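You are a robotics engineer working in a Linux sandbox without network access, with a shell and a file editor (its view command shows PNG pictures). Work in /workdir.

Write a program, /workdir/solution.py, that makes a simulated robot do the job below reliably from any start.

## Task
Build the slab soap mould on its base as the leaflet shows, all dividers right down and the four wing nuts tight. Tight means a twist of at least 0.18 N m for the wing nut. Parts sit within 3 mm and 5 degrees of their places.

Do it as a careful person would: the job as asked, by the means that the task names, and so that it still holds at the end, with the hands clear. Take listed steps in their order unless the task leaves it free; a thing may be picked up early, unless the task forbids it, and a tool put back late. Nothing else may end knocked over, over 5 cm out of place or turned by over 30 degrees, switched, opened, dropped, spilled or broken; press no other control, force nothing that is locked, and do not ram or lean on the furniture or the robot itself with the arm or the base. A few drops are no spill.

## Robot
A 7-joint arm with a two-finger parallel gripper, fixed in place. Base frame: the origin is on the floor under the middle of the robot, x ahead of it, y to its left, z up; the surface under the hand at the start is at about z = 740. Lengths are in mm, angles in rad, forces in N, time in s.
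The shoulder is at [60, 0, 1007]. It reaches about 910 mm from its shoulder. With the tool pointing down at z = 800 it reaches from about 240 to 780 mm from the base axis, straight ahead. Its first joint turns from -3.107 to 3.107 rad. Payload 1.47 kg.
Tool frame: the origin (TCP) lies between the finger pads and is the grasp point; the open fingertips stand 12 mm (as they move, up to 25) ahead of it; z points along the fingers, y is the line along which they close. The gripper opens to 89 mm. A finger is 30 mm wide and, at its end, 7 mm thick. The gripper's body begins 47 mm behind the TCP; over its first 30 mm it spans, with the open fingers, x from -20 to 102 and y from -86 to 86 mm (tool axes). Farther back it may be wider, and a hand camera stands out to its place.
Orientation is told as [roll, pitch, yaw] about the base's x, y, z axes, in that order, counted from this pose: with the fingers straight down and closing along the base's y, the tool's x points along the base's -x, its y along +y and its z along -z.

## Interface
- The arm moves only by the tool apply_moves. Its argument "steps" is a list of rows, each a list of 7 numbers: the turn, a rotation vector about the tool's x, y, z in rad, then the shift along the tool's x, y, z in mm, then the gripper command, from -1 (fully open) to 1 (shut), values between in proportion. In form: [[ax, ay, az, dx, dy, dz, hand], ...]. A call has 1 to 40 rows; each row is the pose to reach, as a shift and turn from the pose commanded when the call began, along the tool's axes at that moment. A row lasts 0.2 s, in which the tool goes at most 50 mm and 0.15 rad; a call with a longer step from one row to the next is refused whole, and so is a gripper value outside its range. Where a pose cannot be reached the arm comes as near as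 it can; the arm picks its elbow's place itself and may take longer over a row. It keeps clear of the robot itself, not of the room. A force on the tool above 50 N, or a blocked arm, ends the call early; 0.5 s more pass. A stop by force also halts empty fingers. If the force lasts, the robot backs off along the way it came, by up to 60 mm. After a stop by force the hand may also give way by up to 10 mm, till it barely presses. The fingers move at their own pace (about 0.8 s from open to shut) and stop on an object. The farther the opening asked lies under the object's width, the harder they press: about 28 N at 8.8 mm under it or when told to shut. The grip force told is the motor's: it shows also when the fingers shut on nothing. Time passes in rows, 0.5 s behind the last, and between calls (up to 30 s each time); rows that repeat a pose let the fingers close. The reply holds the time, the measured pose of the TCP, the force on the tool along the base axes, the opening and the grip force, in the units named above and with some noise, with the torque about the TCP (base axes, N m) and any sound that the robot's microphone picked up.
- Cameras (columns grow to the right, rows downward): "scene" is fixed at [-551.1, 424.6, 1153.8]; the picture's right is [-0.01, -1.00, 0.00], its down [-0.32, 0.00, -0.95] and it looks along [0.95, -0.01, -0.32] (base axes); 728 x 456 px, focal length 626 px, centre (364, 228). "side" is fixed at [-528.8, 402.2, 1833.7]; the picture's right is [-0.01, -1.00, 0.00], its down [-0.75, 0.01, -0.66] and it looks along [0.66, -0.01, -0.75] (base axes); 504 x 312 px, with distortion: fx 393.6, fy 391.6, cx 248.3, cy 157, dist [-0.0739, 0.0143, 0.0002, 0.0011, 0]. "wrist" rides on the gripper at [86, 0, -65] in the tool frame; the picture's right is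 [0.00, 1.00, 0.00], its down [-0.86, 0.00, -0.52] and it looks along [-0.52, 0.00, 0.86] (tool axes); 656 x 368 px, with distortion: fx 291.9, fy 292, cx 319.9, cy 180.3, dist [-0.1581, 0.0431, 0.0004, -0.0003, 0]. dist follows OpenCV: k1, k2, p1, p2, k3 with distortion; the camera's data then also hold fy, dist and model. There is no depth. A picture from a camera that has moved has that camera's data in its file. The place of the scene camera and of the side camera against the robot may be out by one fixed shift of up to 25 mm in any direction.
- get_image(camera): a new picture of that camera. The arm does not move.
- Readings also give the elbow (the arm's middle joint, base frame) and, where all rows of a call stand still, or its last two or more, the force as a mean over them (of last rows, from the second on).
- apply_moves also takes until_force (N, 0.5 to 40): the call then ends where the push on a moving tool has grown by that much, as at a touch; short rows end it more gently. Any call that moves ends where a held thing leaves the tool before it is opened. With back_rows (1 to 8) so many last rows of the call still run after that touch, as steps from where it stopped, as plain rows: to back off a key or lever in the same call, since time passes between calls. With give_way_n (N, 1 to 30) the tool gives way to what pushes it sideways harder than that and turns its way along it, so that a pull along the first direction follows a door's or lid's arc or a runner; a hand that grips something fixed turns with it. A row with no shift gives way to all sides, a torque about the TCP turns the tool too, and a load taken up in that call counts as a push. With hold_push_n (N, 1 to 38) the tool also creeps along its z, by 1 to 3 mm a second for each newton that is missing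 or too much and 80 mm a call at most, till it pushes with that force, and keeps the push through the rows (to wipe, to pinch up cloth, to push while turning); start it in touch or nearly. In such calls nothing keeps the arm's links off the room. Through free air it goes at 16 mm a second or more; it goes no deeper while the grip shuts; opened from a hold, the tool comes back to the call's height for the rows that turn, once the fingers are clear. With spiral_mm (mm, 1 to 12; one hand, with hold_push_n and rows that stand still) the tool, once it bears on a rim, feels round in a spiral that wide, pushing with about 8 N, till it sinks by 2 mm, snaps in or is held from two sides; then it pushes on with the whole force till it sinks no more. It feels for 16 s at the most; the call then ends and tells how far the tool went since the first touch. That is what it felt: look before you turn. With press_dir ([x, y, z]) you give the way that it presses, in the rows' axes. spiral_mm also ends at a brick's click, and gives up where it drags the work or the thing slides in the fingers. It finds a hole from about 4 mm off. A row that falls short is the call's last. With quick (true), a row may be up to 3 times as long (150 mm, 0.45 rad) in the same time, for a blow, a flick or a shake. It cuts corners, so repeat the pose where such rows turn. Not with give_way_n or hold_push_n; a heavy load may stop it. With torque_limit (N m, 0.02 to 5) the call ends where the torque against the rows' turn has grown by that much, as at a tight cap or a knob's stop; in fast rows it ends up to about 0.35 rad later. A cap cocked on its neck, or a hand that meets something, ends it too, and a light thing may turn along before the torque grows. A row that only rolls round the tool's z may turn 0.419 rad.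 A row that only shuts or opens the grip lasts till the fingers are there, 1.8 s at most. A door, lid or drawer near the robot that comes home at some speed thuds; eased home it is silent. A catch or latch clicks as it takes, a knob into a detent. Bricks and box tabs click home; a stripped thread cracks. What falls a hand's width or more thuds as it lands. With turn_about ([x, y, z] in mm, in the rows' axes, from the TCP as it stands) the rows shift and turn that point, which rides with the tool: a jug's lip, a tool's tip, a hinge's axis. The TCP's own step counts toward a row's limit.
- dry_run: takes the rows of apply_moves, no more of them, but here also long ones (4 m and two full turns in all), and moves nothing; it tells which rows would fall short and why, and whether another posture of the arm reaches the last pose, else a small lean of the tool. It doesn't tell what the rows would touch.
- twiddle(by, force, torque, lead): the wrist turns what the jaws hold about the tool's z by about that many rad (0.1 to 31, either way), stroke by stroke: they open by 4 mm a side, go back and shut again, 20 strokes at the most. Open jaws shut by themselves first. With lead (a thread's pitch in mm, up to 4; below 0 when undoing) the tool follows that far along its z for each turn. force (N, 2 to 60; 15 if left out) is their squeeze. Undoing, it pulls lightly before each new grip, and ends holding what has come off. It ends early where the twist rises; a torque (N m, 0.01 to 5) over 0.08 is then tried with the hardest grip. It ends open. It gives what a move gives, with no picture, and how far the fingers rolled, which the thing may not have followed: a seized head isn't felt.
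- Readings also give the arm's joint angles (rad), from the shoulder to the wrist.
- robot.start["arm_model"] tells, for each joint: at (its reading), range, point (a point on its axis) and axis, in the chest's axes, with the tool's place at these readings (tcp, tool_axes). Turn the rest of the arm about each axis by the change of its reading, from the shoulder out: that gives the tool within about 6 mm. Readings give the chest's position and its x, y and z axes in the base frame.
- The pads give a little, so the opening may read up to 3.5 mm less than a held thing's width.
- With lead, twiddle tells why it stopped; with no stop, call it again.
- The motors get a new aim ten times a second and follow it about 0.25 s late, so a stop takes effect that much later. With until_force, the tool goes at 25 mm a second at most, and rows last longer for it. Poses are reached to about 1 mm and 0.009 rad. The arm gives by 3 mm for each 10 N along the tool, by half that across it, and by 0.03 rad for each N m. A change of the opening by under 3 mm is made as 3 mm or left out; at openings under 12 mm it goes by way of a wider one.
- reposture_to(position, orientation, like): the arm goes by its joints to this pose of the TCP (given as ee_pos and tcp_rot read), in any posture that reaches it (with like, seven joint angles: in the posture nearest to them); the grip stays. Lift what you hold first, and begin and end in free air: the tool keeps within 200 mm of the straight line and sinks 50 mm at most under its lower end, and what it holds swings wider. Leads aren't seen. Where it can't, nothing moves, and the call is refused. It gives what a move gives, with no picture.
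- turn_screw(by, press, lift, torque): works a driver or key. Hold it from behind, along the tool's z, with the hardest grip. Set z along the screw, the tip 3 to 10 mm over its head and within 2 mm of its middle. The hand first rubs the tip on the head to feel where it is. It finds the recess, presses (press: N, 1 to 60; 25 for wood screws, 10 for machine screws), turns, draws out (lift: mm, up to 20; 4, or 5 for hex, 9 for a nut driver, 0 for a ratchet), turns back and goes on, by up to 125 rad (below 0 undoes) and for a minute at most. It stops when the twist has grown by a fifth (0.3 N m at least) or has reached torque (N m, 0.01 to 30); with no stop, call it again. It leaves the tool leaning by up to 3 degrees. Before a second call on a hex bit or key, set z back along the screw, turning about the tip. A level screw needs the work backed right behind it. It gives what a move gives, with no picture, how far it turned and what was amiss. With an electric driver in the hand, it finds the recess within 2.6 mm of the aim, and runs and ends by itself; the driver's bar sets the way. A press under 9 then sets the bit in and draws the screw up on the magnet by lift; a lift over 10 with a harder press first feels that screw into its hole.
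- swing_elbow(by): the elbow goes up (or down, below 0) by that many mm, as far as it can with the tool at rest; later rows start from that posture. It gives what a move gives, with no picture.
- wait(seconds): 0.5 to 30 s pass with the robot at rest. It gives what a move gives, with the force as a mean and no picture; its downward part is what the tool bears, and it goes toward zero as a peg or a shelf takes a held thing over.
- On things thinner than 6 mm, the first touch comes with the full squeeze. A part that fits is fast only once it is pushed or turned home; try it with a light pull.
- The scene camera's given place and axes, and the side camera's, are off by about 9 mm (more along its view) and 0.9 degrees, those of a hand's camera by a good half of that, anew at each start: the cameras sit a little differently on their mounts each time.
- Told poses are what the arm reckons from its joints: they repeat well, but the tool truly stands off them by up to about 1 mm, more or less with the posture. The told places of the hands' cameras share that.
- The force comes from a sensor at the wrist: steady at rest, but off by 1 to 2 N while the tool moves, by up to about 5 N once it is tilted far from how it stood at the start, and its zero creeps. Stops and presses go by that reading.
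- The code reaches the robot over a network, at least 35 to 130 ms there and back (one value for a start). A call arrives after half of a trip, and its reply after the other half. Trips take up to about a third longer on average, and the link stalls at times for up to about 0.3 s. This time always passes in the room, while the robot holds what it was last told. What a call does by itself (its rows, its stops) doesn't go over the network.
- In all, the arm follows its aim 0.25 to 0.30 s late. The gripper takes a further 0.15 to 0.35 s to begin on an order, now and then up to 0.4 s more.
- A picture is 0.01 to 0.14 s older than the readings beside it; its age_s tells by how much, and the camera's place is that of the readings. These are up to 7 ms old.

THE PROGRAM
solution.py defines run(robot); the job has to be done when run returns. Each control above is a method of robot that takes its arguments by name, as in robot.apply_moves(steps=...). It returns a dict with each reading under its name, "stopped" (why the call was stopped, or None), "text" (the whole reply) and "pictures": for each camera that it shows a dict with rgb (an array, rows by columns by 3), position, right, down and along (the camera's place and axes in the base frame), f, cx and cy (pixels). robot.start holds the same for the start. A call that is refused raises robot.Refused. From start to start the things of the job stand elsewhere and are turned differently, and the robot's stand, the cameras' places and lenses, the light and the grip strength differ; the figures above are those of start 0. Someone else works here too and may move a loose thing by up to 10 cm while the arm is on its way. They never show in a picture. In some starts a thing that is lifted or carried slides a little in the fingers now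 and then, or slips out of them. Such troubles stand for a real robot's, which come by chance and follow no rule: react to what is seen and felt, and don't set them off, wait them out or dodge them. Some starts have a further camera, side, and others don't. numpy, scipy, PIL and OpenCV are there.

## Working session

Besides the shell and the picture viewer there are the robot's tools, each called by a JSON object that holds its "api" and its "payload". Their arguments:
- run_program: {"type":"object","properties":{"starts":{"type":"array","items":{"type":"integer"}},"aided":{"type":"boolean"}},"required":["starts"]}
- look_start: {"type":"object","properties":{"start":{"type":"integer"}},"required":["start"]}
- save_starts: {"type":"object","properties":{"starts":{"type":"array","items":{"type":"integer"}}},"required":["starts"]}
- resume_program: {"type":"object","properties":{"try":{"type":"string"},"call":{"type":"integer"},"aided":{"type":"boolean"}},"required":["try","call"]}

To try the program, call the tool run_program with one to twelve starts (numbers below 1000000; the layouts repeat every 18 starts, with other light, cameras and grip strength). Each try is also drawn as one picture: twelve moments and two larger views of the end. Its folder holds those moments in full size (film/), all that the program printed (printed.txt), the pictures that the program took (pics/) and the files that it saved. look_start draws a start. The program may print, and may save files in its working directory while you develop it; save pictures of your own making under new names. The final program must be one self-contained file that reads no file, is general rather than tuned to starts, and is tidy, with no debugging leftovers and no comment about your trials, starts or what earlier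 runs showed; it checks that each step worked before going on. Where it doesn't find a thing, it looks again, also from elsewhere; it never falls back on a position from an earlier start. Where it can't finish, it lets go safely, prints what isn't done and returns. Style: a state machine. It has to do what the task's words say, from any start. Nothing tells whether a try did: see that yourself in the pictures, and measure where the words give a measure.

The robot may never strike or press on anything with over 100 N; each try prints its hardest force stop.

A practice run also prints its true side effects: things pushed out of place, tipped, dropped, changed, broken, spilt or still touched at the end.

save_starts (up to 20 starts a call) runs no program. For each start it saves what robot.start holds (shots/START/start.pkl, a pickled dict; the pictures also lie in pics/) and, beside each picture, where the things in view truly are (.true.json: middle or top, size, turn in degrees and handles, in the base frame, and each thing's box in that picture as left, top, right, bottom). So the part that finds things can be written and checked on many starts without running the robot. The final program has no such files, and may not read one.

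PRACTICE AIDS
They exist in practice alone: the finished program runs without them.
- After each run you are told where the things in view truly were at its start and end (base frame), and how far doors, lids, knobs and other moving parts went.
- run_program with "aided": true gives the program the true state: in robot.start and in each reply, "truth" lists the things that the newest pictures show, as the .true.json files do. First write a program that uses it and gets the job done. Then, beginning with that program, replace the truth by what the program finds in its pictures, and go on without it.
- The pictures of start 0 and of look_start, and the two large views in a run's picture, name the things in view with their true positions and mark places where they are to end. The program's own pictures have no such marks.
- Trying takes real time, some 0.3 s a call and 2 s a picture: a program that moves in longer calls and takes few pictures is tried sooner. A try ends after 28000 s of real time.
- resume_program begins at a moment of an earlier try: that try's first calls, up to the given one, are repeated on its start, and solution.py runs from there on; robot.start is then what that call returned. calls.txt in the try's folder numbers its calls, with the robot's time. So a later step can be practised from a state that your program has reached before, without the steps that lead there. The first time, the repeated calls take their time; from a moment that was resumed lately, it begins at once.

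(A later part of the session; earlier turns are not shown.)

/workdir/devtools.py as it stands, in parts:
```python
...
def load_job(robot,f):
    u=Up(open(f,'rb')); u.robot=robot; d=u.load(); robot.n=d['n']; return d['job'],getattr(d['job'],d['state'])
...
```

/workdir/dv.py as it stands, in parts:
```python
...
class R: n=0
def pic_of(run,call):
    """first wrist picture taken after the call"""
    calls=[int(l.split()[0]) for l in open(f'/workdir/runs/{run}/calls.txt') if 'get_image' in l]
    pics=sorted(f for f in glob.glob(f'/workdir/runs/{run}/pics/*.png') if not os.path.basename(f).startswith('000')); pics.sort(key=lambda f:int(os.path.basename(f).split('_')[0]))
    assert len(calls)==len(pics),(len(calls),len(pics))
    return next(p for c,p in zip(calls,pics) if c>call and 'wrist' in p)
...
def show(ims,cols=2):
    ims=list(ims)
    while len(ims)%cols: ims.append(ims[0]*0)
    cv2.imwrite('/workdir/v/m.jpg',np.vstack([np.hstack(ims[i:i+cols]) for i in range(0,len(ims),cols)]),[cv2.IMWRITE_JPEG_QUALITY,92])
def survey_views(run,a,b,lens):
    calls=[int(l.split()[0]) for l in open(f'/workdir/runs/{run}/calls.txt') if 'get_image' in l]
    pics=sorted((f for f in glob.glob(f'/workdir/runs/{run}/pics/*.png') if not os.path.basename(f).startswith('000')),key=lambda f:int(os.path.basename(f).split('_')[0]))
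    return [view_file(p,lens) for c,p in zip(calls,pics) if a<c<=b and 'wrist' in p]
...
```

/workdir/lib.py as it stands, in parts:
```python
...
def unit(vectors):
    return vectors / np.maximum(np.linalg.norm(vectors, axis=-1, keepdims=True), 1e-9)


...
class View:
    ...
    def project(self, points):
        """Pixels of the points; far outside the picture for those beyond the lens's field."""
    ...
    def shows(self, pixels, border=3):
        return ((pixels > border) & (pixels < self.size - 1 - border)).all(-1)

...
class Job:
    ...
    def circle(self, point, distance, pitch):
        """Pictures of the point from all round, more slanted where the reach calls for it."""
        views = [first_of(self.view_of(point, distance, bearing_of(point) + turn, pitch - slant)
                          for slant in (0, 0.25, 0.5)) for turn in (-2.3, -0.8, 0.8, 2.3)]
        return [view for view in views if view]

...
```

{"api": "run_program", "payload": {"starts": [66,67,68,69,70,71,72,73,74,75,76,77], "aided": true}}

```text
start 66: the program ran to its end; ended at 2217 s after 1243 calls; force stops 0; side effects: none; picture: runs/054_start66/film.png
truly, at the start (base frame, mm): mould base middle [453.0, 471.0, 791.0], turned -41.0 degrees; side board middle [259.0, 584.0, 765.0], turned -138.0 degrees; end board middle [250.0, 717.0, 765.0], turned -130.0 degrees; clamp bar middle [291.0, 385.0, 747.0], turned 54.0 degrees; side board middle [225.0, 617.0, 765.0], turned -135.0 degrees; end board middle [81.0, 645.0, 765.0], turned -140.0 degrees; clamp bar middle [447.0, 205.0, 747.0], turned 57.0 degrees; long divider middle [692.0, 232.0, 779.0], turned 32.0 degrees; long divider middle [709.0, 205.0, 779.0], turned 32.0 degrees; cross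 divider middle [625.0, 341.0, 779.0], turned 32.0 degrees; cross divider middle [641.0, 314.0, 779.0], turned 32.0 degrees; cross divider middle [658.0, 287.0, 779.0], turned 32.0 degrees; cross divider middle [675.0, 259.0, 779.0], turned 32.0 degrees; wing nut middle [555.0, 67.0, 750.0], turned 27.0 degrees; wing nut middle [586.0, 23.0, 748.0], turned -82.0 degrees; wing nut middle [552.0, 119.0, 750.0], turned 47.0 degrees
truly, at the end (base frame, mm): mould base middle [430.0, 444.0, 791.0], turned -41.0 degrees; side board middle [370.0, 376.0, 787.0], turned -41.0 degrees; end board middle [345.0, 519.0, 787.0], turned -131.0 degrees; clamp bar middle [329.0, 533.0, 819.0], turned 139.0 degrees; side board middle [489.0, 512.0, 787.0], turned 139.0 degrees; end board middle [517.0, 369.0, 787.0], turned 49.0 degrees; clamp bar middle [530.0, 356.0, 819.0], turned 139.0 degrees; long divider middle [413.0, 425.0, 795.0], turned -41.0 degrees; long divider middle [448.0, 465.0, 795.0], turned -41.0 degrees; cross divider middle [381.0, 489.0, 795.0], turned 49.0 degrees; cross divider middle [480.0, 402.0, 795.0], turned 49.0 degrees; cross divider middle [447.0, 431.0, 795.0], turned 49.0 degrees; cross divider middle [414.0, 459.0, 795.0], turned 49.0 degrees; wing nut middle [484.0, 260.0, 747.0], turned -158.0 degrees; wing nut middle [270.0, 464.0, 837.0], turned 122.0 degrees; wing nut middle [471.0, 288.0, 837.0], turned -84.0 degrees

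start 67: the program ran to its end; ended at 2513 s after 1379 calls; force stops 0; side effects: none; picture: runs/054_start67/film.png
truly, at the start (base frame, mm): mould base middle [396.0, 560.0, 791.0], turned -48.0 degrees; side board middle [195.0, 642.0, 765.0], turned -134.0 degrees; end board middle [89.0, 705.0, 765.0], turned -136.0 degrees; clamp bar middle [213.0, 466.0, 747.0], turned 47.0 degrees; side board middle [180.0, 733.0, 765.0], turned -134.0 degrees; end board middle [104.0, 818.0, 765.0], turned -131.0 degrees; clamp bar middle [379.0, 267.0, 747.0], turned 49.0 degrees; long divider middle [692.0, 326.0, 779.0], turned 36.0 degrees; long divider middle [711.0, 300.0, 779.0], turned 36.0 degrees; cross divider middle [617.0, 430.0, 779.0], turned 36.0 degrees; cross divider middle [636.0, 404.0, 779.0], turned 36.0 degrees; cross divider middle [655.0, 378.0, 779.0], turned 36.0 degrees; cross divider middle [673.0, 352.0, 779.0], turned 36.0 degrees; wing nut middle [483.0, 290.0, 750.0], turned 6.0 degrees; wing nut middle [580.0, 178.0, 748.0], turned 178.0 degrees; wing nut middle [512.0, 187.0, 750.0], turned 38.0 degrees
truly, at the end (base frame, mm): mould base middle [310.0, 480.0, 791.0], turned -49.0 degrees; side board middle [378.0, 540.0, 787.0], turned 131.0 degrees; end board middle [386.0, 394.0, 787.0], turned 41.0 degrees; clamp bar middle [222.0, 581.0, 819.0], turned 131.0 degrees; side board middle [242.0, 420.0, 787.0], turned -49.0 degrees; end board middle [236.0, 565.0, 787.0], turned -139.0 degrees; clamp bar middle [398.0, 379.0, 819.0], turned 131.0 degrees; long divider middle [291.0, 462.0, 795.0], turned -49.0 degrees; long divider middle [331.0, 498.0, 795.0], turned -49.0 degrees; cross divider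 middle [355.0, 431.0, 795.0], turned -138.0 degrees; cross divider middle [297.0, 497.0, 795.0], turned 41.0 degrees; cross divider middle [326.0, 464.0, 795.0], turned 41.0 degrees; cross divider middle [268.0, 530.0, 795.0], turned 41.0 degrees; wing nut middle [154.0, 521.0, 837.0], turned 127.0 degrees; wing nut middle [489.0, 289.0, 746.0], turned 168.0 degrees; wing nut middle [469.0, 307.0, 752.0], turned -29.0 degrees

start 68: the program ran to its end; ended at 2792 s after 1538 calls; force stops 0; side effects: none; picture: runs/054_start68/film.png
truly, at the start (base frame, mm): mould base middle [390.0, 493.0, 791.0], turned -40.0 degrees; side board middle [194.0, 576.0, 765.0], turned -135.0 degrees; end board middle [119.0, 662.0, 765.0], turned -135.0 degrees; clamp bar middle [219.0, 387.0, 747.0], turned 58.0 degrees; side board middle [240.0, 723.0, 765.0], turned 44.0 degrees; end board middle [169.0, 766.0, 765.0], turned -138.0 degrees; clamp bar middle [382.0, 226.0, 747.0], turned 49.0 degrees; long divider middle [629.0, 231.0, 779.0], turned 46.0 degrees; long divider middle [652.0, 209.0, 779.0], turned 46.0 degrees; cross divider middle [536.0, 320.0, 779.0], turned 46.0 degrees; cross divider middle [559.0, 298.0, 779.0], turned 46.0 degrees; cross divider middle [582.0, 275.0, 779.0], turned 46.0 degrees; cross divider middle [606.0, 253.0, 779.0], turned 46.0 degrees; wing nut middle [459.0, 94.0, 748.0], turned 89.0 degrees; wing nut middle [488.0, 26.0, 748.0], turned 72.0 degrees; wing nut middle [532.0, 72.0, 748.0], turned -10.0 degrees
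truly, at the end (base frame, mm): mould base middle [368.0, 466.0, 791.0], turned -40.0 degrees; side board middle [426.0, 535.0, 787.0], turned 140.0 degrees; end board middle [281.0, 540.0, 787.0], turned -130.0 degrees; clamp bar middle [471.0, 380.0, 819.0], turned 140.0 degrees; side board middle [311.0, 397.0, 787.0], turned -40.0 degrees; end board middle [456.0, 393.0, 787.0], turned 50.0 degrees; clamp bar middle [265.0, 552.0, 819.0], turned 140.0 degrees; long divider middle [387.0, 487.0, 795.0], turned 140.0 degrees; long divider middle [352.0, 446.0, 795.0], turned 140.0 degrees; cross divider middle [319.0, 509.0, 795.0], turned -130.0 degrees; cross divider middle [386.0, 453.0, 795.0], turned -130.0 degrees; cross divider middle [419.0, 425.0, 795.0], turned -130.0 degrees; cross divider middle [352.0, 481.0, 795.0], turned -130.0 degrees; wing nut middle [207.0, 483.0, 837.0], turned -48.0 degrees; wing nut middle [323.0, 621.0, 837.0], turned 127.0 degrees; wing nut middle [413.0, 311.0, 837.0], turned -77.0 degrees

start 69: the program ran to its end; ended at 3780 s after 2231 calls; force stops 0; side effects: none; picture: runs/054_start69/film.png
truly, at the start (base frame, mm): mould base middle [405.0, 418.0, 791.0], turned -45.0 degrees; side board middle [215.0, 586.0, 765.0], turned -138.0 degrees; end board middle [98.0, 562.0, 765.0], turned -133.0 degrees; clamp bar middle [232.0, 351.0, 747.0], turned 34.0 degrees; side board middle [105.0, 330.0, 765.0], turned -48.0 degrees; end board middle [54.0, 615.0, 765.0], turned -140.0 degrees; clamp bar middle [384.0, 175.0, 747.0], turned 65.0 degrees; long divider middle [656.0, 188.0, 779.0], turned 59.0 degrees; long divider middle [684.0, 172.0, 779.0], turned 59.0 degrees; cross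 divider middle [546.0, 254.0, 779.0], turned 59.0 degrees; cross divider middle [574.0, 237.0, 779.0], turned 59.0 degrees; cross divider middle [601.0, 221.0, 779.0], turned 59.0 degrees; cross divider middle [629.0, 205.0, 779.0], turned 59.0 degrees; wing nut middle [451.0, 17.0, 750.0], turned 25.0 degrees; wing nut middle [506.0, -34.0, 750.0], turned 31.0 degrees; wing nut middle [509.0, 48.0, 750.0], turned 63.0 degrees
truly, at the end (base frame, mm): mould base middle [405.0, 418.0, 791.0], turned -45.0 degrees; side board middle [469.0, 482.0, 787.0], turned 135.0 degrees; end board middle [325.0, 499.0, 787.0], turned -135.0 degrees; clamp bar middle [311.0, 513.0, 819.0], turned 135.0 degrees; side board middle [341.0, 354.0, 787.0], turned -45.0 degrees; end board middle [486.0, 338.0, 787.0], turned 45.0 degrees; clamp bar middle [499.0, 324.0, 819.0], turned 135.0 degrees; long divider middle [425.0, 438.0, 795.0], turned -45.0 degrees; long divider middle [386.0, 400.0, 795.0], turned 135.0 degrees; cross divider middle [359.0, 466.0, 795.0], turned -135.0 degrees; cross divider middle [390.0, 434.0, 795.0], turned -135.0 degrees; cross divider middle [452.0, 373.0, 795.0], turned 45.0 degrees; cross divider middle [421.0, 404.0, 795.0], turned -135.0 degrees; wing nut middle [246.0, 450.0, 837.0], turned -53.0 degrees; wing nut middle [490.0, 232.0, 747.0], turned 141.0 degrees; wing nut middle [435.0, 260.0, 837.0], turned -86.0 degrees

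start 70: the program ran to its end; ended at 2699 s after 1434 calls; force stops 0; side effects: none; picture: runs/054_start70/film.png
truly, at the start (base frame, mm): mould base middle [391.0, 547.0, 791.0], turned -42.0 degrees; side board middle [175.0, 617.0, 765.0], turned -131.0 degrees; end board middle [70.0, 687.0, 765.0], turned -133.0 degrees; clamp bar middle [224.0, 447.0, 747.0], turned 52.0 degrees; side board middle [167.0, 691.0, 765.0], turned -133.0 degrees; end board middle [62.0, 768.0, 765.0], turned -134.0 degrees; clamp bar middle [363.0, 245.0, 747.0], turned 45.0 degrees; long divider middle [651.0, 320.0, 779.0], turned 49.0 degrees; long divider middle [675.0, 299.0, 779.0], turned 49.0 degrees; cross divider middle [554.0, 403.0, 779.0], turned 49.0 degrees; cross divider middle [578.0, 382.0, 779.0], turned 49.0 degrees; cross divider middle [603.0, 362.0, 779.0], turned 49.0 degrees; cross divider middle [627.0, 341.0, 779.0], turned 49.0 degrees; wing nut middle [458.0, 241.0, 748.0], turned -156.0 degrees; wing nut middle [529.0, 133.0, 750.0], turned 41.0 degrees; wing nut middle [412.0, 294.0, 750.0], turned 87.0 degrees
truly, at the end (base frame, mm): mould base middle [333.0, 482.0, 791.0], turned -42.0 degrees; side board middle [393.0, 549.0, 787.0], turned 138.0 degrees; end board middle [247.0, 559.0, 787.0], turned -132.0 degrees; clamp bar middle [233.0, 572.0, 819.0], turned 138.0 degrees; side board middle [272.0, 415.0, 787.0], turned -42.0 degrees; end board middle [418.0, 406.0, 787.0], turned 48.0 degrees; clamp bar middle [431.0, 392.0, 819.0], turned 138.0 degrees; long divider middle [315.0, 463.0, 795.0], turned 138.0 degrees; long divider middle [351.0, 503.0, 795.0], turned 138.0 degrees; cross divider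 middle [284.0, 527.0, 795.0], turned -132.0 degrees; cross divider middle [317.0, 498.0, 795.0], turned -132.0 degrees; cross divider middle [349.0, 469.0, 795.0], turned -132.0 degrees; cross divider middle [382.0, 439.0, 795.0], turned -132.0 degrees; wing nut middle [173.0, 505.0, 837.0], turned 132.0 degrees; wing nut middle [372.0, 325.0, 837.0], turned 50.0 degrees; wing nut middle [293.0, 639.0, 837.0], turned 129.0 degrees

start 71: the program ran to its end; ended at 2142 s after 1166 calls; force stops 0; side effects: none; picture: runs/054_start71/film.png
truly, at the start (base frame, mm): mould base middle [373.0, 476.0, 791.0], turned 132.0 degrees; side board middle [207.0, 590.0, 765.0], turned -138.0 degrees; end board middle [119.0, 662.0, 765.0], turned -131.0 degrees; clamp bar middle [204.0, 379.0, 747.0], turned 58.0 degrees; side board middle [211.0, 686.0, 765.0], turned -132.0 degrees; end board middle [76.0, 691.0, 765.0], turned -131.0 degrees; clamp bar middle [370.0, 183.0, 747.0], turned 54.0 degrees; long divider middle [655.0, 263.0, 779.0], turned 36.0 degrees; long divider middle [674.0, 238.0, 779.0], turned 36.0 degrees; cross divider middle [579.0, 366.0, 779.0], turned 36.0 degrees; cross divider middle [598.0, 341.0, 779.0], turned 36.0 degrees; cross divider middle [617.0, 315.0, 779.0], turned 36.0 degrees; cross divider middle [636.0, 289.0, 779.0], turned 36.0 degrees; wing nut middle [564.0, 124.0, 750.0], turned 25.0 degrees; wing nut middle [507.0, 77.0, 750.0], turned 44.0 degrees; wing nut middle [480.0, 188.0, 750.0], turned 20.0 degrees
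truly, at the end (base frame, mm): mould base middle [355.0, 458.0, 791.0], turned 132.0 degrees; side board middle [288.0, 397.0, 787.0], turned -48.0 degrees; end board middle [279.0, 543.0, 787.0], turned -138.0 degrees; clamp bar middle [265.0, 557.0, 819.0], turned 132.0 degrees; side board middle [422.0, 519.0, 787.0], turned 132.0 degrees; end board middle [432.0, 373.0, 787.0], turned 42.0 degrees; clamp bar middle [445.0, 359.0, 819.0], turned 132.0 degrees; long divider middle [336.0, 441.0, 795.0], turned -48.0 degrees; long divider middle [376.0, 477.0, 795.0], turned -48.0 degrees; cross divider middle [312.0, 508.0, 795.0], turned 42.0 degrees; cross divider middle [370.0, 443.0, 795.0], turned 42.0 degrees; cross divider middle [400.0, 410.0, 795.0], turned 42.0 degrees; cross divider middle [341.0, 475.0, 795.0], turned 42.0 degrees; wing nut middle [378.0, 298.0, 837.0], turned -95.0 degrees; wing nut middle [511.0, 419.0, 837.0], turned 101.0 degrees; wing nut middle [198.0, 497.0, 837.0], turned -49.0 degrees

start 72: the program ran to its end; ended at 2012 s after 1123 calls; force stops 0; side effects: none; picture: runs/054_start72/film.png
truly, at the start (base frame, mm): mould base middle [361.0, 449.0, 791.0], turned -33.0 degrees; side board middle [170.0, 551.0, 765.0], turned -136.0 degrees; end board middle [138.0, 655.0, 765.0], turned -137.0 degrees; clamp bar middle [183.0, 356.0, 747.0], turned -139.0 degrees; side board middle [129.0, 591.0, 765.0], turned -137.0 degrees; end board middle [110.0, 711.0, 765.0], turned -123.0 degrees; clamp bar middle [366.0, 175.0, 747.0], turned 46.0 degrees; long divider middle [609.0, 194.0, 779.0], turned 42.0 degrees; long divider middle [631.0, 170.0, 779.0], turned 42.0 degrees; cross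 divider middle [523.0, 289.0, 779.0], turned 42.0 degrees; cross divider middle [545.0, 265.0, 779.0], turned 42.0 degrees; cross divider middle [566.0, 241.0, 779.0], turned 42.0 degrees; cross divider middle [588.0, 217.0, 779.0], turned 42.0 degrees; wing nut middle [378.0, 73.0, 748.0], turned 5.0 degrees; wing nut middle [472.0, 20.0, 748.0], turned -73.0 degrees; wing nut middle [500.0, 82.0, 750.0], turned 37.0 degrees
truly, at the end (base frame, mm): mould base middle [360.0, 449.0, 791.0], turned -33.0 degrees; side board middle [310.0, 374.0, 787.0], turned -34.0 degrees; end board middle [266.0, 512.0, 787.0], turned -123.0 degrees; clamp bar middle [472.0, 375.0, 819.0], turned -34.0 degrees; side board middle [410.0, 524.0, 787.0], turned 147.0 degrees; end board middle [456.0, 386.0, 787.0], turned 57.0 degrees; clamp bar middle [249.0, 523.0, 819.0], turned 147.0 degrees; long divider middle [376.0, 472.0, 795.0], turned -34.0 degrees; long divider middle [346.0, 427.0, 795.0], turned -34.0 degrees; cross divider middle [415.0, 413.0, 795.0], turned 56.0 degrees; cross divider middle [343.0, 462.0, 795.0], turned 57.0 degrees; cross divider middle [306.0, 485.0, 795.0], turned 56.0 degrees; cross divider middle [379.0, 437.0, 795.0], turned 56.0 degrees; wing nut middle [423.0, 300.0, 837.0], turned -80.0 degrees; wing nut middle [298.0, 597.0, 837.0], turned 127.0 degrees; wing nut middle [199.0, 447.0, 837.0], turned -47.0 degrees

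start 73: the program ran to its end; ended at 2354 s after 1311 calls; force stops 0; side effects: none; picture: runs/054_start73/film.png
truly, at the start (base frame, mm): mould base middle [383.0, 386.0, 791.0], turned -45.0 degrees; side board middle [220.0, 528.0, 765.0], turned -137.0 degrees; end board middle [107.0, 577.0, 765.0], turned -130.0 degrees; clamp bar middle [222.0, 239.0, 747.0], turned 45.0 degrees; side board middle [139.0, 543.0, 765.0], turned -136.0 degrees; end board middle [92.0, 666.0, 765.0], turned -135.0 degrees; clamp bar middle [413.0, 150.0, 747.0], turned 44.0 degrees; long divider middle [614.0, 157.0, 779.0], turned 45.0 degrees; long divider middle [636.0, 134.0, 779.0], turned 45.0 degrees; cross divider middle [523.0, 247.0, 779.0], turned 45.0 degrees; cross divider middle [546.0, 225.0, 779.0], turned 45.0 degrees; cross divider middle [569.0, 202.0, 779.0], turned 45.0 degrees; cross divider middle [591.0, 180.0, 779.0], turned 45.0 degrees; wing nut middle [445.0, 30.0, 748.0], turned -23.0 degrees; wing nut middle [473.0, -14.0, 750.0], turned 30.0 degrees; wing nut middle [532.0, 18.0, 750.0], turned 37.0 degrees
truly, at the end (base frame, mm): mould base middle [383.0, 386.0, 791.0], turned -45.0 degrees; side board middle [319.0, 322.0, 787.0], turned -45.0 degrees; end board middle [303.0, 467.0, 787.0], turned -135.0 degrees; clamp bar middle [477.0, 292.0, 819.0], turned 135.0 degrees; side board middle [447.0, 451.0, 787.0], turned 135.0 degrees; end board middle [464.0, 306.0, 787.0], turned 45.0 degrees; clamp bar middle [288.0, 481.0, 819.0], turned 135.0 degrees; long divider middle [364.0, 368.0, 795.0], turned 135.0 degrees; long divider middle [402.0, 406.0, 795.0], turned 135.0 degrees; cross divider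 middle [337.0, 434.0, 795.0], turned -135.0 degrees; cross divider middle [430.0, 341.0, 795.0], turned -135.0 degrees; cross divider middle [399.0, 371.0, 795.0], turned 45.0 degrees; cross divider middle [368.0, 403.0, 795.0], turned 45.0 degrees; wing nut middle [351.0, 545.0, 837.0], turned 121.0 degrees; wing nut middle [541.0, 356.0, 837.0], turned -83.0 degrees; wing nut middle [414.0, 228.0, 837.0], turned -86.0 degrees

start 74: the program ran to its end; ended at 1971 s after 1106 calls; force stops 0; side effects: none; picture: runs/054_start74/film.png
truly, at the start (base frame, mm): mould base middle [389.0, 355.0, 791.0], turned -44.0 degrees; side board middle [324.0, 566.0, 765.0], turned -137.0 degrees; end board middle [161.0, 576.0, 765.0], turned -137.0 degrees; clamp bar middle [193.0, 303.0, 747.0], turned 55.0 degrees; side board middle [222.0, 541.0, 765.0], turned -133.0 degrees; end board middle [103.0, 594.0, 765.0], turned -135.0 degrees; clamp bar middle [385.0, 134.0, 747.0], turned 41.0 degrees; long divider middle [650.0, 129.0, 779.0], turned 38.0 degrees; long divider middle [669.0, 104.0, 779.0], turned 38.0 degrees; cross divider middle [571.0, 230.0, 779.0], turned 38.0 degrees; cross divider middle [590.0, 205.0, 779.0], turned 38.0 degrees; cross divider middle [610.0, 180.0, 779.0], turned 38.0 degrees; cross divider middle [630.0, 155.0, 779.0], turned 38.0 degrees; wing nut middle [462.0, 7.0, 750.0], turned 41.0 degrees; wing nut middle [511.0, -39.0, 748.0], turned -129.0 degrees; wing nut middle [515.0, 68.0, 750.0], turned 40.0 degrees
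truly, at the end (base frame, mm): mould base middle [388.0, 354.0, 791.0], turned -44.0 degrees; side board middle [451.0, 420.0, 787.0], turned 136.0 degrees; end board middle [472.0, 276.0, 787.0], turned 46.0 degrees; clamp bar middle [486.0, 262.0, 819.0], turned 136.0 degrees; side board middle [327.0, 289.0, 787.0], turned -43.0 degrees; end board middle [306.0, 433.0, 787.0], turned -133.0 degrees; clamp bar middle [292.0, 447.0, 819.0], turned 136.0 degrees; long divider middle [370.0, 335.0, 795.0], turned -44.0 degrees; long divider middle [408.0, 374.0, 795.0], turned -44.0 degrees; cross divider middle [342.0, 400.0, 795.0], turned 47.0 degrees; cross divider middle [373.0, 369.0, 795.0], turned -134.0 degrees; cross divider middle [405.0, 339.0, 795.0], turned -134.0 degrees; cross divider middle [437.0, 309.0, 795.0], turned 46.0 degrees; wing nut middle [423.0, 197.0, 837.0], turned -92.0 degrees; wing nut middle [548.0, 327.0, 837.0], turned 95.0 degrees; wing nut middle [353.0, 512.0, 837.0], turned 119.0 degrees

start 75: the program ran to its end; ended at 2262 s after 1277 calls; force stops 0; side effects: none; picture: runs/054_start75/film.png
truly, at the start (base frame, mm): mould base middle [394.0, 413.0, 791.0], turned -36.0 degrees; side board middle [229.0, 560.0, 765.0], turned -135.0 degrees; end board middle [179.0, 635.0, 765.0], turned -131.0 degrees; clamp bar middle [158.0, 317.0, 747.0], turned 51.0 degrees; side board middle [146.0, 544.0, 765.0], turned -134.0 degrees; end board middle [47.0, 620.0, 765.0], turned -129.0 degrees; clamp bar middle [363.0, 119.0, 747.0], turned 46.0 degrees; long divider middle [666.0, 199.0, 779.0], turned 34.0 degrees; long divider middle [684.0, 173.0, 779.0], turned 34.0 degrees; cross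 divider middle [594.0, 305.0, 779.0], turned 34.0 degrees; cross divider middle [612.0, 279.0, 779.0], turned 34.0 degrees; cross divider middle [630.0, 252.0, 779.0], turned 34.0 degrees; cross divider middle [648.0, 226.0, 779.0], turned 34.0 degrees; wing nut middle [514.0, 103.0, 750.0], turned 44.0 degrees; wing nut middle [530.0, -19.0, 748.0], turned 45.0 degrees; wing nut middle [461.0, 146.0, 750.0], turned 52.0 degrees
truly, at the end (base frame, mm): mould base middle [394.0, 412.0, 791.0], turned -36.0 degrees; side board middle [341.0, 339.0, 787.0], turned -36.0 degrees; end board middle [302.0, 480.0, 787.0], turned -126.0 degrees; clamp bar middle [502.0, 334.0, 819.0], turned 144.0 degrees; side board middle [447.0, 485.0, 787.0], turned 144.0 degrees; end board middle [487.0, 346.0, 787.0], turned 54.0 degrees; clamp bar middle [285.0, 491.0, 819.0], turned 144.0 degrees; long divider middle [410.0, 435.0, 795.0], turned -36.0 degrees; long divider middle [378.0, 391.0, 795.0], turned -36.0 degrees; cross divider middle [448.0, 375.0, 795.0], turned 54.0 degrees; cross divider middle [413.0, 400.0, 795.0], turned 54.0 degrees; cross divider middle [341.0, 452.0, 795.0], turned 54.0 degrees; cross divider middle [376.0, 425.0, 795.0], turned 54.0 degrees; wing nut middle [232.0, 418.0, 837.0], turned -52.0 degrees; wing nut middle [338.0, 564.0, 837.0], turned 124.0 degrees; wing nut middle [435.0, 231.0, 747.0], turned 156.0 degrees

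start 76: the program ran to its end; ended at 1968 s after 1144 calls; force stops 0; side effects: none; picture: runs/054_start76/film.png
truly, at the start (base frame, mm): mould base middle [413.0, 459.0, 791.0], turned -45.0 degrees; side board middle [281.0, 594.0, 765.0], turned -135.0 degrees; end board middle [142.0, 628.0, 765.0], turned -136.0 degrees; clamp bar middle [284.0, 366.0, 747.0], turned 42.0 degrees; side board middle [231.0, 629.0, 765.0], turned -131.0 degrees; end board middle [175.0, 731.0, 765.0], turned -127.0 degrees; clamp bar middle [449.0, 202.0, 747.0], turned 45.0 degrees; long divider middle [723.0, 296.0, 779.0], turned 53.0 degrees; long divider middle [749.0, 276.0, 779.0], turned 53.0 degrees; cross divider middle [621.0, 373.0, 779.0], turned 53.0 degrees; cross divider middle [647.0, 354.0, 779.0], turned 53.0 degrees; cross divider middle [672.0, 334.0, 779.0], turned 53.0 degrees; cross divider middle [698.0, 315.0, 779.0], turned 53.0 degrees; wing nut middle [603.0, 171.0, 750.0], turned 60.0 degrees; wing nut middle [598.0, 38.0, 750.0], turned 48.0 degrees; wing nut middle [613.0, 100.0, 750.0], turned 47.0 degrees
truly, at the end (base frame, mm): mould base middle [395.0, 441.0, 791.0], turned -46.0 degrees; side board middle [331.0, 378.0, 787.0], turned -46.0 degrees; end board middle [315.0, 522.0, 787.0], turned -135.0 degrees; clamp bar middle [301.0, 536.0, 819.0], turned 135.0 degrees; side board middle [459.0, 503.0, 787.0], turned 134.0 degrees; end board middle [475.0, 359.0, 787.0], turned 44.0 degrees; clamp bar middle [488.0, 345.0, 819.0], turned 134.0 degrees; long divider middle [376.0, 422.0, 795.0], turned 134.0 degrees; long divider middle [415.0, 460.0, 795.0], turned 134.0 degrees; cross divider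 middle [350.0, 488.0, 795.0], turned -136.0 degrees; cross divider middle [442.0, 394.0, 795.0], turned -136.0 degrees; cross divider middle [411.0, 425.0, 795.0], turned -136.0 degrees; cross divider middle [380.0, 457.0, 795.0], turned -136.0 degrees; wing nut middle [424.0, 282.0, 837.0], turned -83.0 degrees; wing nut middle [366.0, 599.0, 837.0], turned -59.0 degrees; wing nut middle [237.0, 473.0, 837.0], turned -53.0 degrees

start 77: the program ran to its end; ended at 2145 s after 1132 calls; force stops 0; side effects: none; picture: runs/054_start77/film.png
truly, at the start (base frame, mm): mould base middle [483.0, 57.0, 791.0], turned -83.0 degrees; side board middle [498.0, 278.0, 765.0], turned -179.0 degrees; end board middle [410.0, 388.0, 765.0], turned -179.0 degrees; clamp bar middle [290.0, 137.0, 747.0], turned -2.0 degrees; side board middle [440.0, 327.0, 765.0], turned -177.0 degrees; end board middle [385.0, 446.0, 765.0], turned 171.0 degrees; clamp bar middle [306.0, -113.0, 747.0], turned 172.0 degrees; long divider middle [536.0, -288.0, 779.0], turned 4.0 degrees; long divider middle [538.0, -320.0, 779.0], turned 4.0 degrees; cross divider middle [528.0, -161.0, 779.0], turned 4.0 degrees; cross divider middle [530.0, -192.0, 779.0], turned 4.0 degrees; cross divider middle [532.0, -224.0, 779.0], turned 4.0 degrees; cross divider middle [534.0, -256.0, 779.0], turned 4.0 degrees; wing nut middle [403.0, -218.0, 750.0], turned 2.0 degrees; wing nut middle [324.0, -370.0, 748.0], turned 9.0 degrees; wing nut middle [360.0, -273.0, 750.0], turned 22.0 degrees
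truly, at the end (base frame, mm): mould base middle [483.0, 57.0, 791.0], turned -83.0 degrees; side board middle [394.0, 47.0, 787.0], turned -83.0 degrees; end board middle [497.0, -57.0, 787.0], turned 7.0 degrees; clamp bar middle [499.0, -75.0, 819.0], turned 97.0 degrees; side board middle [573.0, 68.0, 787.0], turned 97.0 degrees; end board middle [471.0, 171.0, 787.0], turned -173.0 degrees; clamp bar middle [468.0, 190.0, 819.0], turned -83.0 degrees; long divider middle [511.0, 60.0, 795.0], turned 97.0 degrees; long divider middle [457.0, 54.0, 795.0], turned 97.0 degrees; cross divider middle [476.0, 123.0, 795.0], turned 7.0 degrees; cross divider middle [482.0, 78.0, 795.0], turned 7.0 degrees; cross divider middle [486.0, 35.0, 795.0], turned 7.0 degrees; cross divider middle [492.0, -8.0, 795.0], turned 7.0 degrees; wing nut middle [378.0, 180.0, 837.0], turned -91.0 degrees; wing nut middle [588.0, -65.0, 837.0], turned -125.0 degrees; wing nut middle [557.0, 201.0, 837.0], turned -99.0 degrees
```

```bash
cd /workdir; for s in 66 67 68 69 70 71 72 73 74 75 76 77; do echo "--- $s: $(grep -c ^DROP runs/054_start$s/log.txt) drops; $(tail -2 runs/054_start$s/log.txt | cut -c1-60 | tr '\n' ' ')"; awk '/^==/{n=$2} /^Setback/{print "   "n, $0}' runs/054_start$s/log.txt | cut -c1-120; done
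```

```text
--- 66: 4 drops; TRUTH [('mould base', [430.0, 444.0, 791.0], -41.0, 0), ('si END recover 
   556 Setback in sight_nut: the wing nut is not where it was
   1020 Setback in approach: the wing nut is not where it was
   1066 Setback in choose: no wing nut is to be seen
   1118 Setback in choose: no wing nut is to be seen
   1176 Setback in approach: the wing nut is not where it was
   1238 Setback in approach: the wing nut is not where it was
--- 67: 2 drops; TRUTH [('mould base', [310.0, 480.0, 791.0], -49.0, 0), ('si END recover 
   57 Setback in grasp: the side board has left the fingers
   659 Setback in carry: the arm was stopped on its way (the held thing left the tool; the commanded pose is now the mea
   950 Setback in carry: the arm was stopped on its way (the held thing left the tool; the commanded pose is now the mea
   1147 Setback in sight_nut: the wing nut is not where it was
   1190 Setback in choose: no wing nut is to be seen
   1241 Setback in choose: no wing nut is to be seen
   1292 Setback in choose: no wing nut is to be seen
   1343 Setback in choose: no wing nut is to be seen
   1378 Setback in choose: no wing nut is to be seen
--- 68: 4 drops; The mould is built. END None 
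   1098 Setback in grasp: the fingers missed the wing nut
   1258 Setback in grasp: the wing nut has left the fingers
   1349 Setback in grasp: the fingers missed the wing nut
--- 69: 4 drops; TRUTH [('mould base', [405.0, 418.0, 791.0], -45.0, 0), ('si END recover 
   194 Setback in carry: the arm was stopped on its way (the held thing left the tool; the commanded pose is now the mea
   269 Setback in grasp: the fingers missed the long divider
   345 Setback in grasp: the fingers missed the long divider
   422 Setback in grasp: the fingers missed the long divider
   545 Setback in grasp: the fingers met something by the cross divider
   653 Setback in insert: the cross divider does not go down
   737 Setback in grasp: the fingers met something by the cross divider
   833 Setback in grasp: the fingers met something by the cross divider
   1089 Setback in enter: the cross divider does not enter its seat
   1832 Setback in carry: the arm was stopped on its way (the held thing left the tool; the commanded pose is now the me
   2029 Setback in choose: no wing nut is to be seen
   2079 Setback in choose: no wing nut is to be seen
   2130 Setback in choose: no wing nut is to be seen
   2180 Setback in choose: no wing nut is to be seen
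   2230 Setback in choose: no wing nut is to be seen
--- 70: 4 drops; The mould is built. END None 
   91 Setback in grasp: the side board has left the fingers
   713 Setback in grasp: the wing nut has left the fingers
   901 Setback in carry: the arm was stopped on its way (the held thing left the tool; the commanded pose is now the mea
--- 71: 4 drops; The mould is built. END None 
   766 Setback in grasp: the fingers missed the wing nut
--- 72: 4 drops; TRUTH [('mould base', [360.0, 449.0, 791.0], -33.0, 0), ('si END recover 
   968 Setback in choose: no wing nut is to be seen
   1006 Setback in choose: no wing nut is to be seen
   1045 Setback in choose: no wing nut is to be seen
   1083 Setback in choose: no wing nut is to be seen
   1122 Setback in choose: no wing nut is to be seen
--- 73: 4 drops; The mould is built. END None 
   635 Setback in set_down: the wing nut has left the fingers
   991 Setback in choose: no wing nut is to be seen
--- 74: 4 drops; The mould is built. END None 
--- 75: 3 drops; TRUTH [('mould base', [394.0, 412.0, 791.0], -36.0, 0), ('si END recover 
   394 Setback in choose: no clamp bar is to be seen
   947 Setback in approach: the wing nut is not where it was
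   1010 Setback in approach: the wing nut is not where it was
   1076 Setback in approach: the wing nut is not where it was
   1139 Setback in approach: the wing nut is not where it was
   1205 Setback in approach: the wing nut is not where it was
   1269 Setback in approach: the wing nut is not where it was
--- 76: 4 drops; The mould is built. END None 
--- 77: 4 drops; The mould is built. END None 
```

```bash
cd /workdir && nl() { awk -v a=$2 -v b=$3 '/^(==|#)/{n=($1=="==")?$2:substr($1,2)} n+0>=a&&n+0<=b' runs/$1/log.txt | grep "^DROP\|Setback\|PLAN\|FOUND\|nut [ULT]\|^TRUTH" | sed -e "s/^TRUTH.*cross divider', \[[^]]*\], [^)]*)/TRUTH/" -e "s/'side': 0, 'end ': 0, 'long': 0, 'cros': 0, 'clam': 0, //" | cut -c1-210; }; nl 054_start66 950 1243; echo; nl 054_start75 880 1020; echo; nl 054_start67 1040 1200
```

```text
   PLAN wing nut [427. 262. 747.] yaw -4 tilt 122 | err [-0.1 -1.   0. ] tilt 119 || w=39 tips=[0. 1. 6.] dir=[ 0.   -1.    0.03] tilt 30->30 aside [-215.  126.   12.]
   nut T [427.11 262.49] -4 0.78
DROP wing nut row 27 of 38 at [485. 230. 793.] from [428. 271. 752.]
TRUTH, ('wing nut', [484.0, 260.0, 747.0], -158.0, 90), ('wing nut', [270.0, 464.0, 837.0], 122.0, 0), ('wing nut', [471.0, 288.0, 837.0], -84.0, 0)]
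   FOUND [] {'wing': 0}
   PLAN wing nut [485. 260. 747.] yaw -158 tilt 122 | err [0.9 0.4 0.3] tilt 90 || w=39 tips=[ 0. -0.  8.] dir=[-0.   -0.62  0.78] tilt 20->20 aside [-202.  121.   12.]
   nut T [484.58 260.26] -154 0.83
   PLAN wing nut [485. 260. 747.] yaw -154 tilt 122 | err [ 0.6  0.2 -0.1] tilt 90 || w=39 tips=[-1.  7. 15.] dir=[-0.15 -0.49  0.86] tilt 30->30 aside [-202.  122.   12.]
   nut T [484.58 260.26] -154 0.02
Setback in approach: the wing nut is not where it was
TRUTH, ('wing nut', [484.0, 260.0, 747.0], -158.0, 90), ('wing nut', [270.0, 464.0, 837.0], 122.0, 0), ('wing nut', [471.0, 288.0, 837.0], -84.0, 0)]
   FOUND [] {'wing': -1}
Setback in choose: no wing nut is to be seen
   PLAN wing nut [485. 260. 747.] yaw -154 tilt 122 | err [ 0.6  0.2 -0.1] tilt 90 || w=39 tips=[-1.  7. 15.] dir=[-0.15 -0.49  0.86] tilt 30->30 aside [-202.  122.   12.]
TRUTH, ('wing nut', [484.0, 260.0, 747.0], -158.0, 90), ('wing nut', [270.0, 464.0, 837.0], 122.0, 0), ('wing nut', [471.0, 288.0, 837.0], -84.0, 0)]
   FOUND [] {'wing': -1}
Setback in choose: no wing nut is to be seen
   PLAN wing nut [485. 260. 747.] yaw -154 tilt 122 | err [ 0.6  0.2 -0.1] tilt 90 || w=39 tips=[-1.  7. 15.] dir=[-0.15 -0.49  0.86] tilt 30->30 aside [-202.  122.   12.]
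TRUTH, ('wing nut', [484.0, 260.0, 747.0], -158.0, 90), ('wing nut', [270.0, 464.0, 837.0], 122.0, 0), ('wing nut', [471.0, 288.0, 837.0], -84.0, 0)]
   FOUND [] {'wing': 0}
   PLAN wing nut [484. 260. 747.] yaw -157 tilt 122 | err [0.2 0.2 0. ] tilt 90 || w=39 tips=[-1.  7. 15.] dir=[-0.15 -0.49  0.86] tilt 30->30 aside [-202.  121.   12.]
   nut T [484.4  260.21] -154 0.85
   PLAN wing nut [484. 260. 747.] yaw -154 tilt 122 | err [ 0.5  0.1 -0.1] tilt 90 || w=39 tips=[-1.  7. 15.] dir=[-0.15 -0.49  0.86] tilt 30->30 aside [-202.  121.   12.]
   nut T [484.4  260.21] -154 0.04
Setback in approach: the wing nut is not where it was
TRUTH, ('wing nut', [484.0, 260.0, 747.0], -158.0, 90), ('wing nut', [270.0, 464.0, 837.0], 122.0, 0), ('wing nut', [471.0, 288.0, 837.0], -84.0, 0)]
   FOUND [] {'wing': 0}
   PLAN wing nut [485. 260. 747.] yaw -156 tilt 122 | err [ 0.8  0.1 -0.1] tilt 90 || w=39 tips=[-1.  7. 15.] dir=[-0.15 -0.49  0.86] tilt 30->30 aside [-202.  121.   12.]
   nut T [484.12 260.21] -155 0.81
   PLAN wing nut [484. 260. 747.] yaw -155 tilt 122 | err [ 0.2  0.1 -0.2] tilt 90 || w=39 tips=[-1.  7. 15.] dir=[-0.15 -0.49  0.86] tilt 30->30 aside [-202.  121.   12.]
   nut T [484.12 260.21] -155 0.03
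Setback in approach: the wing nut is not where it was
TRUTH, ('wing nut', [484.0, 260.0, 747.0], -158.0, 90), ('wing nut', [270.0, 464.0, 837.0], 122.0, 0), ('wing nut', [471.0, 288.0, 837.0], -84.0, 0)]

   PLAN wing nut [435. 230. 748.] yaw 155 tilt 90 | err [ 0.3 -1.   1. ] tilt 90 || w=39 tips=[ 0. -3.  1.] dir=[-0.   -0.99  0.17] tilt 10->10 aside [-207.  141.    8.]
   nut L [435.96 230.93] 158 0.81
   PLAN wing nut [436. 231. 748.] yaw 158 tilt 90 | err [ 0.9 -1.  -0.3] tilt 90 || w=39 tips=[ 0. -0. 10.] dir=[-0.   -0.94  0.34] tilt 20->20 aside [-206.  141.    8.]
   nut L [435.96 230.93] 158 0.34
Setback in approach: the wing nut is not where it was
TRUTH, ('wing nut', [232.0, 418.0, 837.0], -52.0, 0), ('wing nut', [338.0, 564.0, 837.0], 124.0, 0), ('wing nut', [435.0, 231.0, 747.0], 156.0, 90)]
   FOUND [] {'wing': 0}
   PLAN wing nut [435. 231. 748.] yaw 156 tilt 90 | err [ 0.2 -1.  -0.1] tilt 90 || w=39 tips=[ 0. -0. 10.] dir=[-0.   -0.94  0.34] tilt 20->20 aside [-206.  141.    8.]
   nut L [435.72 231.05] 158 0.82
   PLAN wing nut [436. 231. 748.] yaw 158 tilt 90 | err [ 0.6 -1.  -0.3] tilt 90 || w=39 tips=[ 0. -0. 10.] dir=[-0.   -0.94  0.34] tilt 20->20 aside [-206.  141.    8.]
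   nut L [435.72 231.05] 158 0.31
Setback in approach: the wing nut is not where it was
TRUTH, ('wing nut', [232.0, 418.0, 837.0], -52.0, 0), ('wing nut', [338.0, 564.0, 837.0], 124.0, 0), ('wing nut', [435.0, 231.0, 747.0], 156.0, 90)]

   nut U [489.11 231.82] -41 0.83
   nut U [489.11 231.82] -41 0.67
   PLAN side board [310. 483. 787.] yaw -48 tilt 0 | err [ 0.8 -1.   0.3] tilt 0 || w=22 tips=[ 0.  0. 32.] dir=[ 0.  0. -1.] tilt 0->0 aside [-461.   73.   22.]
   PLAN wing nut [488. 293. 748.] yaw 155 tilt 90 | err [-2.5 -2.  -3.4] tilt 119 || w=39 tips=[ 0. -3. 11.] dir=[ 0.   -0.98 -0.17] tilt 10->58 aside [-210.  120.    6.]
   nut L [487.53 293.67] 153 0.66
Setback in sight_nut: the wing nut is not where it was
TRUTH, ('wing nut', [154.0, 521.0, 837.0], 127.0, 0), ('wing nut', [489.0, 289.0, 746.0], 168.0, 119), ('wing nut', [469.0, 307.0, 752.0], -29.0, 25)]
   FOUND [] {'wing': -2}
Setback in choose: no wing nut is to be seen
   PLAN wing nut [488. 293. 748.] yaw 155 tilt 90 | err [-2.5 -2.  -3.4] tilt 119 || w=39 tips=[ 0. -3. 11.] dir=[ 0.   -0.98 -0.17] tilt 10->58 aside [-210.  120.    6.]
TRUTH, ('wing nut', [154.0, 521.0, 837.0], 127.0, 0), ('wing nut', [489.0, 289.0, 746.0], 168.0, 119), ('wing nut', [469.0, 307.0, 752.0], -29.0, 25)]
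```

```bash
cd /workdir && cat > nl.sh <<'EOF'
#!/bin/bash
awk -v a=$2 -v b=$3 '/^(==|#)/{n=($1=="==")?$2:substr($1,2)} n+0>=a&&n+0<=b{print n, $0}' runs/$1/log.txt | grep "^[0-9]* \(DROP\|Setback\|   PLAN\|   FOUND\|   nut [ULT]\|TRUTH\)" | sed -e "s/TRUTH.*cross divider', \[[^]]*\], [^)]*)/TRUTH/" -e "s/'side': 0, 'end ': 0, 'long': 0, 'cros': 0, 'clam': 0, //" -e "s/'wing nut', //g" -e 's/\.0\b//g' | cut -c1-${4:-190}
EOF
chmod +x nl.sh; ./nl.sh 054_start69 1930 2035; ./nl.sh 054_start72 900 975; ./nl.sh 054_start73 920 1050 | head -8; ./nl.sh 054_start66 1005 1022; ./nl.sh 054_start75 935 950
```

```text
1959    PLAN wing nut [475. 227. 750.] yaw -41 tilt 0 | err [ 0.4 -0.5  0. ] tilt 0 || w=16 tips=[-8.  0.  8.] dir=[-0.34  0.   -0.94] tilt 20->20 aside [-210.  150.    0.]
1962    nut U [474.7  226.01] -41 0.76
1964    PLAN wing nut [475. 226. 750.] yaw -41 tilt 0 | err [0.2 0.2 0. ] tilt 0 || w=16 tips=[-8.  0.  8.] dir=[-0.34  0.   -0.94] tilt 20->20 aside [-210.  150.    0.]
1968    nut U [474.7  226.01] -41 0.72
1975 DROP wing nut row 1 of 13 at [471. 202. 775.] from [475. 226. 740.]
1977 TRUTH, ([246, 450, 837], -53, 0), ([490, 232, 747], 141, 90), ([435, 260, 837], -86, 0)]
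2027    FOUND [] {'wing': -1}
2029 Setback in choose: no wing nut is to be seen
2029    PLAN wing nut [475. 226. 750.] yaw -41 tilt 0 | err [ 7.7 14.5 -3. ] tilt 90 || w=16 tips=[-8.  0.  8.] dir=[-0.34  0.   -0.94] tilt 20->20 aside [-210.  150.    0.]
2029 TRUTH, ([246, 450, 837], -53, 0), ([490, 232, 747], 141, 90), ([435, 260, 837], -86, 0)]
910    PLAN wing nut [619.  85. 747.] yaw -143 tilt 122 | err [ 25.9 228.1 199.5] tilt 0 || w=39 tips=[ 0. -1.  6.] dir=[ 0.   -0.98  0.2 ] tilt 20->20 aside [-112.  119.   12.]
913    nut L [616.17  85.11] -143 0.75
915    PLAN wing nut [616.  85. 748.] yaw -143 tilt 90 | err [ 24.8  89.  287.9] tilt 0 || w=39 tips=[ 0. -1. 10.] dir=[ 0.   -0.94 -0.34] tilt 20->48 aside [-120.  120.    6.]
918    nut L [616.17  85.11] -143 0.56
926 DROP wing nut row 1 of 154 at [618. 116. 796.] from [622.  77. 748.]
928 TRUTH, ([423, 300, 837], -80, 0), ([298, 597, 837], 127, 0), ([199, 447, 837], -47, 0)]
966    FOUND [] {'wing': -1}
968 Setback in choose: no wing nut is to be seen
968    PLAN wing nut [616.  85. 748.] yaw -143 tilt 90 | err [ 24.8  89.  287.9] tilt 0 || w=39 tips=[ 0. -1. 10.] dir=[ 0.   -0.94 -0.34] tilt 20->48 aside [-120.  120.    6.]
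968 TRUTH, ([423, 300, 837], -80, 0), ([298, 597, 837], 127, 0), ([199, 447, 837], -47, 0)]
991 Setback in choose: no wing nut is to be seen
991 TRUTH, ([526, 111, 746], 53, 119), ([541, 356, 837], -83, 0), ([414, 228, 837], -86, 0)]
1041    FOUND [] {'wing': 0}
1043    PLAN wing nut [527. 111. 747.] yaw 53 tilt 122 | err [-0.9 -1.1 -0.3] tilt 119 || w=20 tips=[ 0. -4. 11.] dir=[ 0.   -0.85  0.52] tilt 0->0 aside [-158.  119.   12.]
1047    nut T [527.05 111.  ] 53 0.82
1049    PLAN wing nut [527. 111. 747.] yaw 53 tilt 122 | err [-0.6 -1.1 -0.3] tilt 119 || w=20 tips=[ 0. -4. 11.] dir=[ 0.   -0.85  0.52] tilt 0->0 aside [-158.  119.   12.]
1012    FOUND [] {'wing': 0}
1014    PLAN wing nut [485. 260. 747.] yaw -158 tilt 122 | err [0.9 0.4 0.3] tilt 90 || w=39 tips=[ 0. -0.  8.] dir=[-0.   -0.62  0.78] tilt 20->20 aside [-202.  121.   12.]
1018    nut T [484.58 260.26] -154 0.83
1020    PLAN wing nut [485. 260. 747.] yaw -154 tilt 122 | err [ 0.6  0.2 -0.1] tilt 90 || w=39 tips=[-1.  7. 15.] dir=[-0.15 -0.49  0.86] tilt 30->30 aside [-202.  122.   12.]
1022    nut T [484.58 260.26] -154 0.02
1022 Setback in approach: the wing nut is not where it was
942    PLAN wing nut [435. 230. 748.] yaw 155 tilt 90 | err [ 0.3 -1.   1. ] tilt 90 || w=39 tips=[ 0. -3.  1.] dir=[-0.   -0.99  0.17] tilt 10->10 aside [-207.  141.    8.]
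945    nut L [435.96 230.93] 158 0.81
947    PLAN wing nut [436. 231. 748.] yaw 158 tilt 90 | err [ 0.9 -1.  -0.3] tilt 90 || w=39 tips=[ 0. -0. 10.] dir=[-0.   -0.94  0.34] tilt 20->20 aside [-206.  141.    8.]
```

```bash
cd /workdir && cat > q65.py <<'EOF'
from dv import *
def pic(run,call): return cv2.imread(pic_of(run,call))
ims=[pic('054_start66',1015),pic('054_start66',1020),pic('054_start75',943),pic('054_start75',947),pic('054_start67',1145)]
def best(run,a,b,p,lens):
    vs=survey_views(run,a,b,lens); p=np.array(p,float)
    vs=[v for v in vs if v.shows(v.project(p),20)]; vs.sort(key=lambda v:unit(p-v.eye)[2]); out=[]
    for v in vs[:2]:
        im=v.rgb[...,::-1].copy(); cv2.circle(im,tuple(map(int,v.project(p))),30,(0,0,255),1); out.append(im)
    return out
for run,a,b,p in(('054_start69',1977,2027,(490,232,747)),('054_start72',928,966,(618,116,747))):
    job,_=load_job(R(),glob.glob(f'runs/{run}/job{b+2:04d}_*.pkl')[0]); ims+=best(run,a,b,p,job.arm.lens)[:1+('72' in run)]
show(ims,2)
EOF
python3 q65.py
```

```text
(no output)
```

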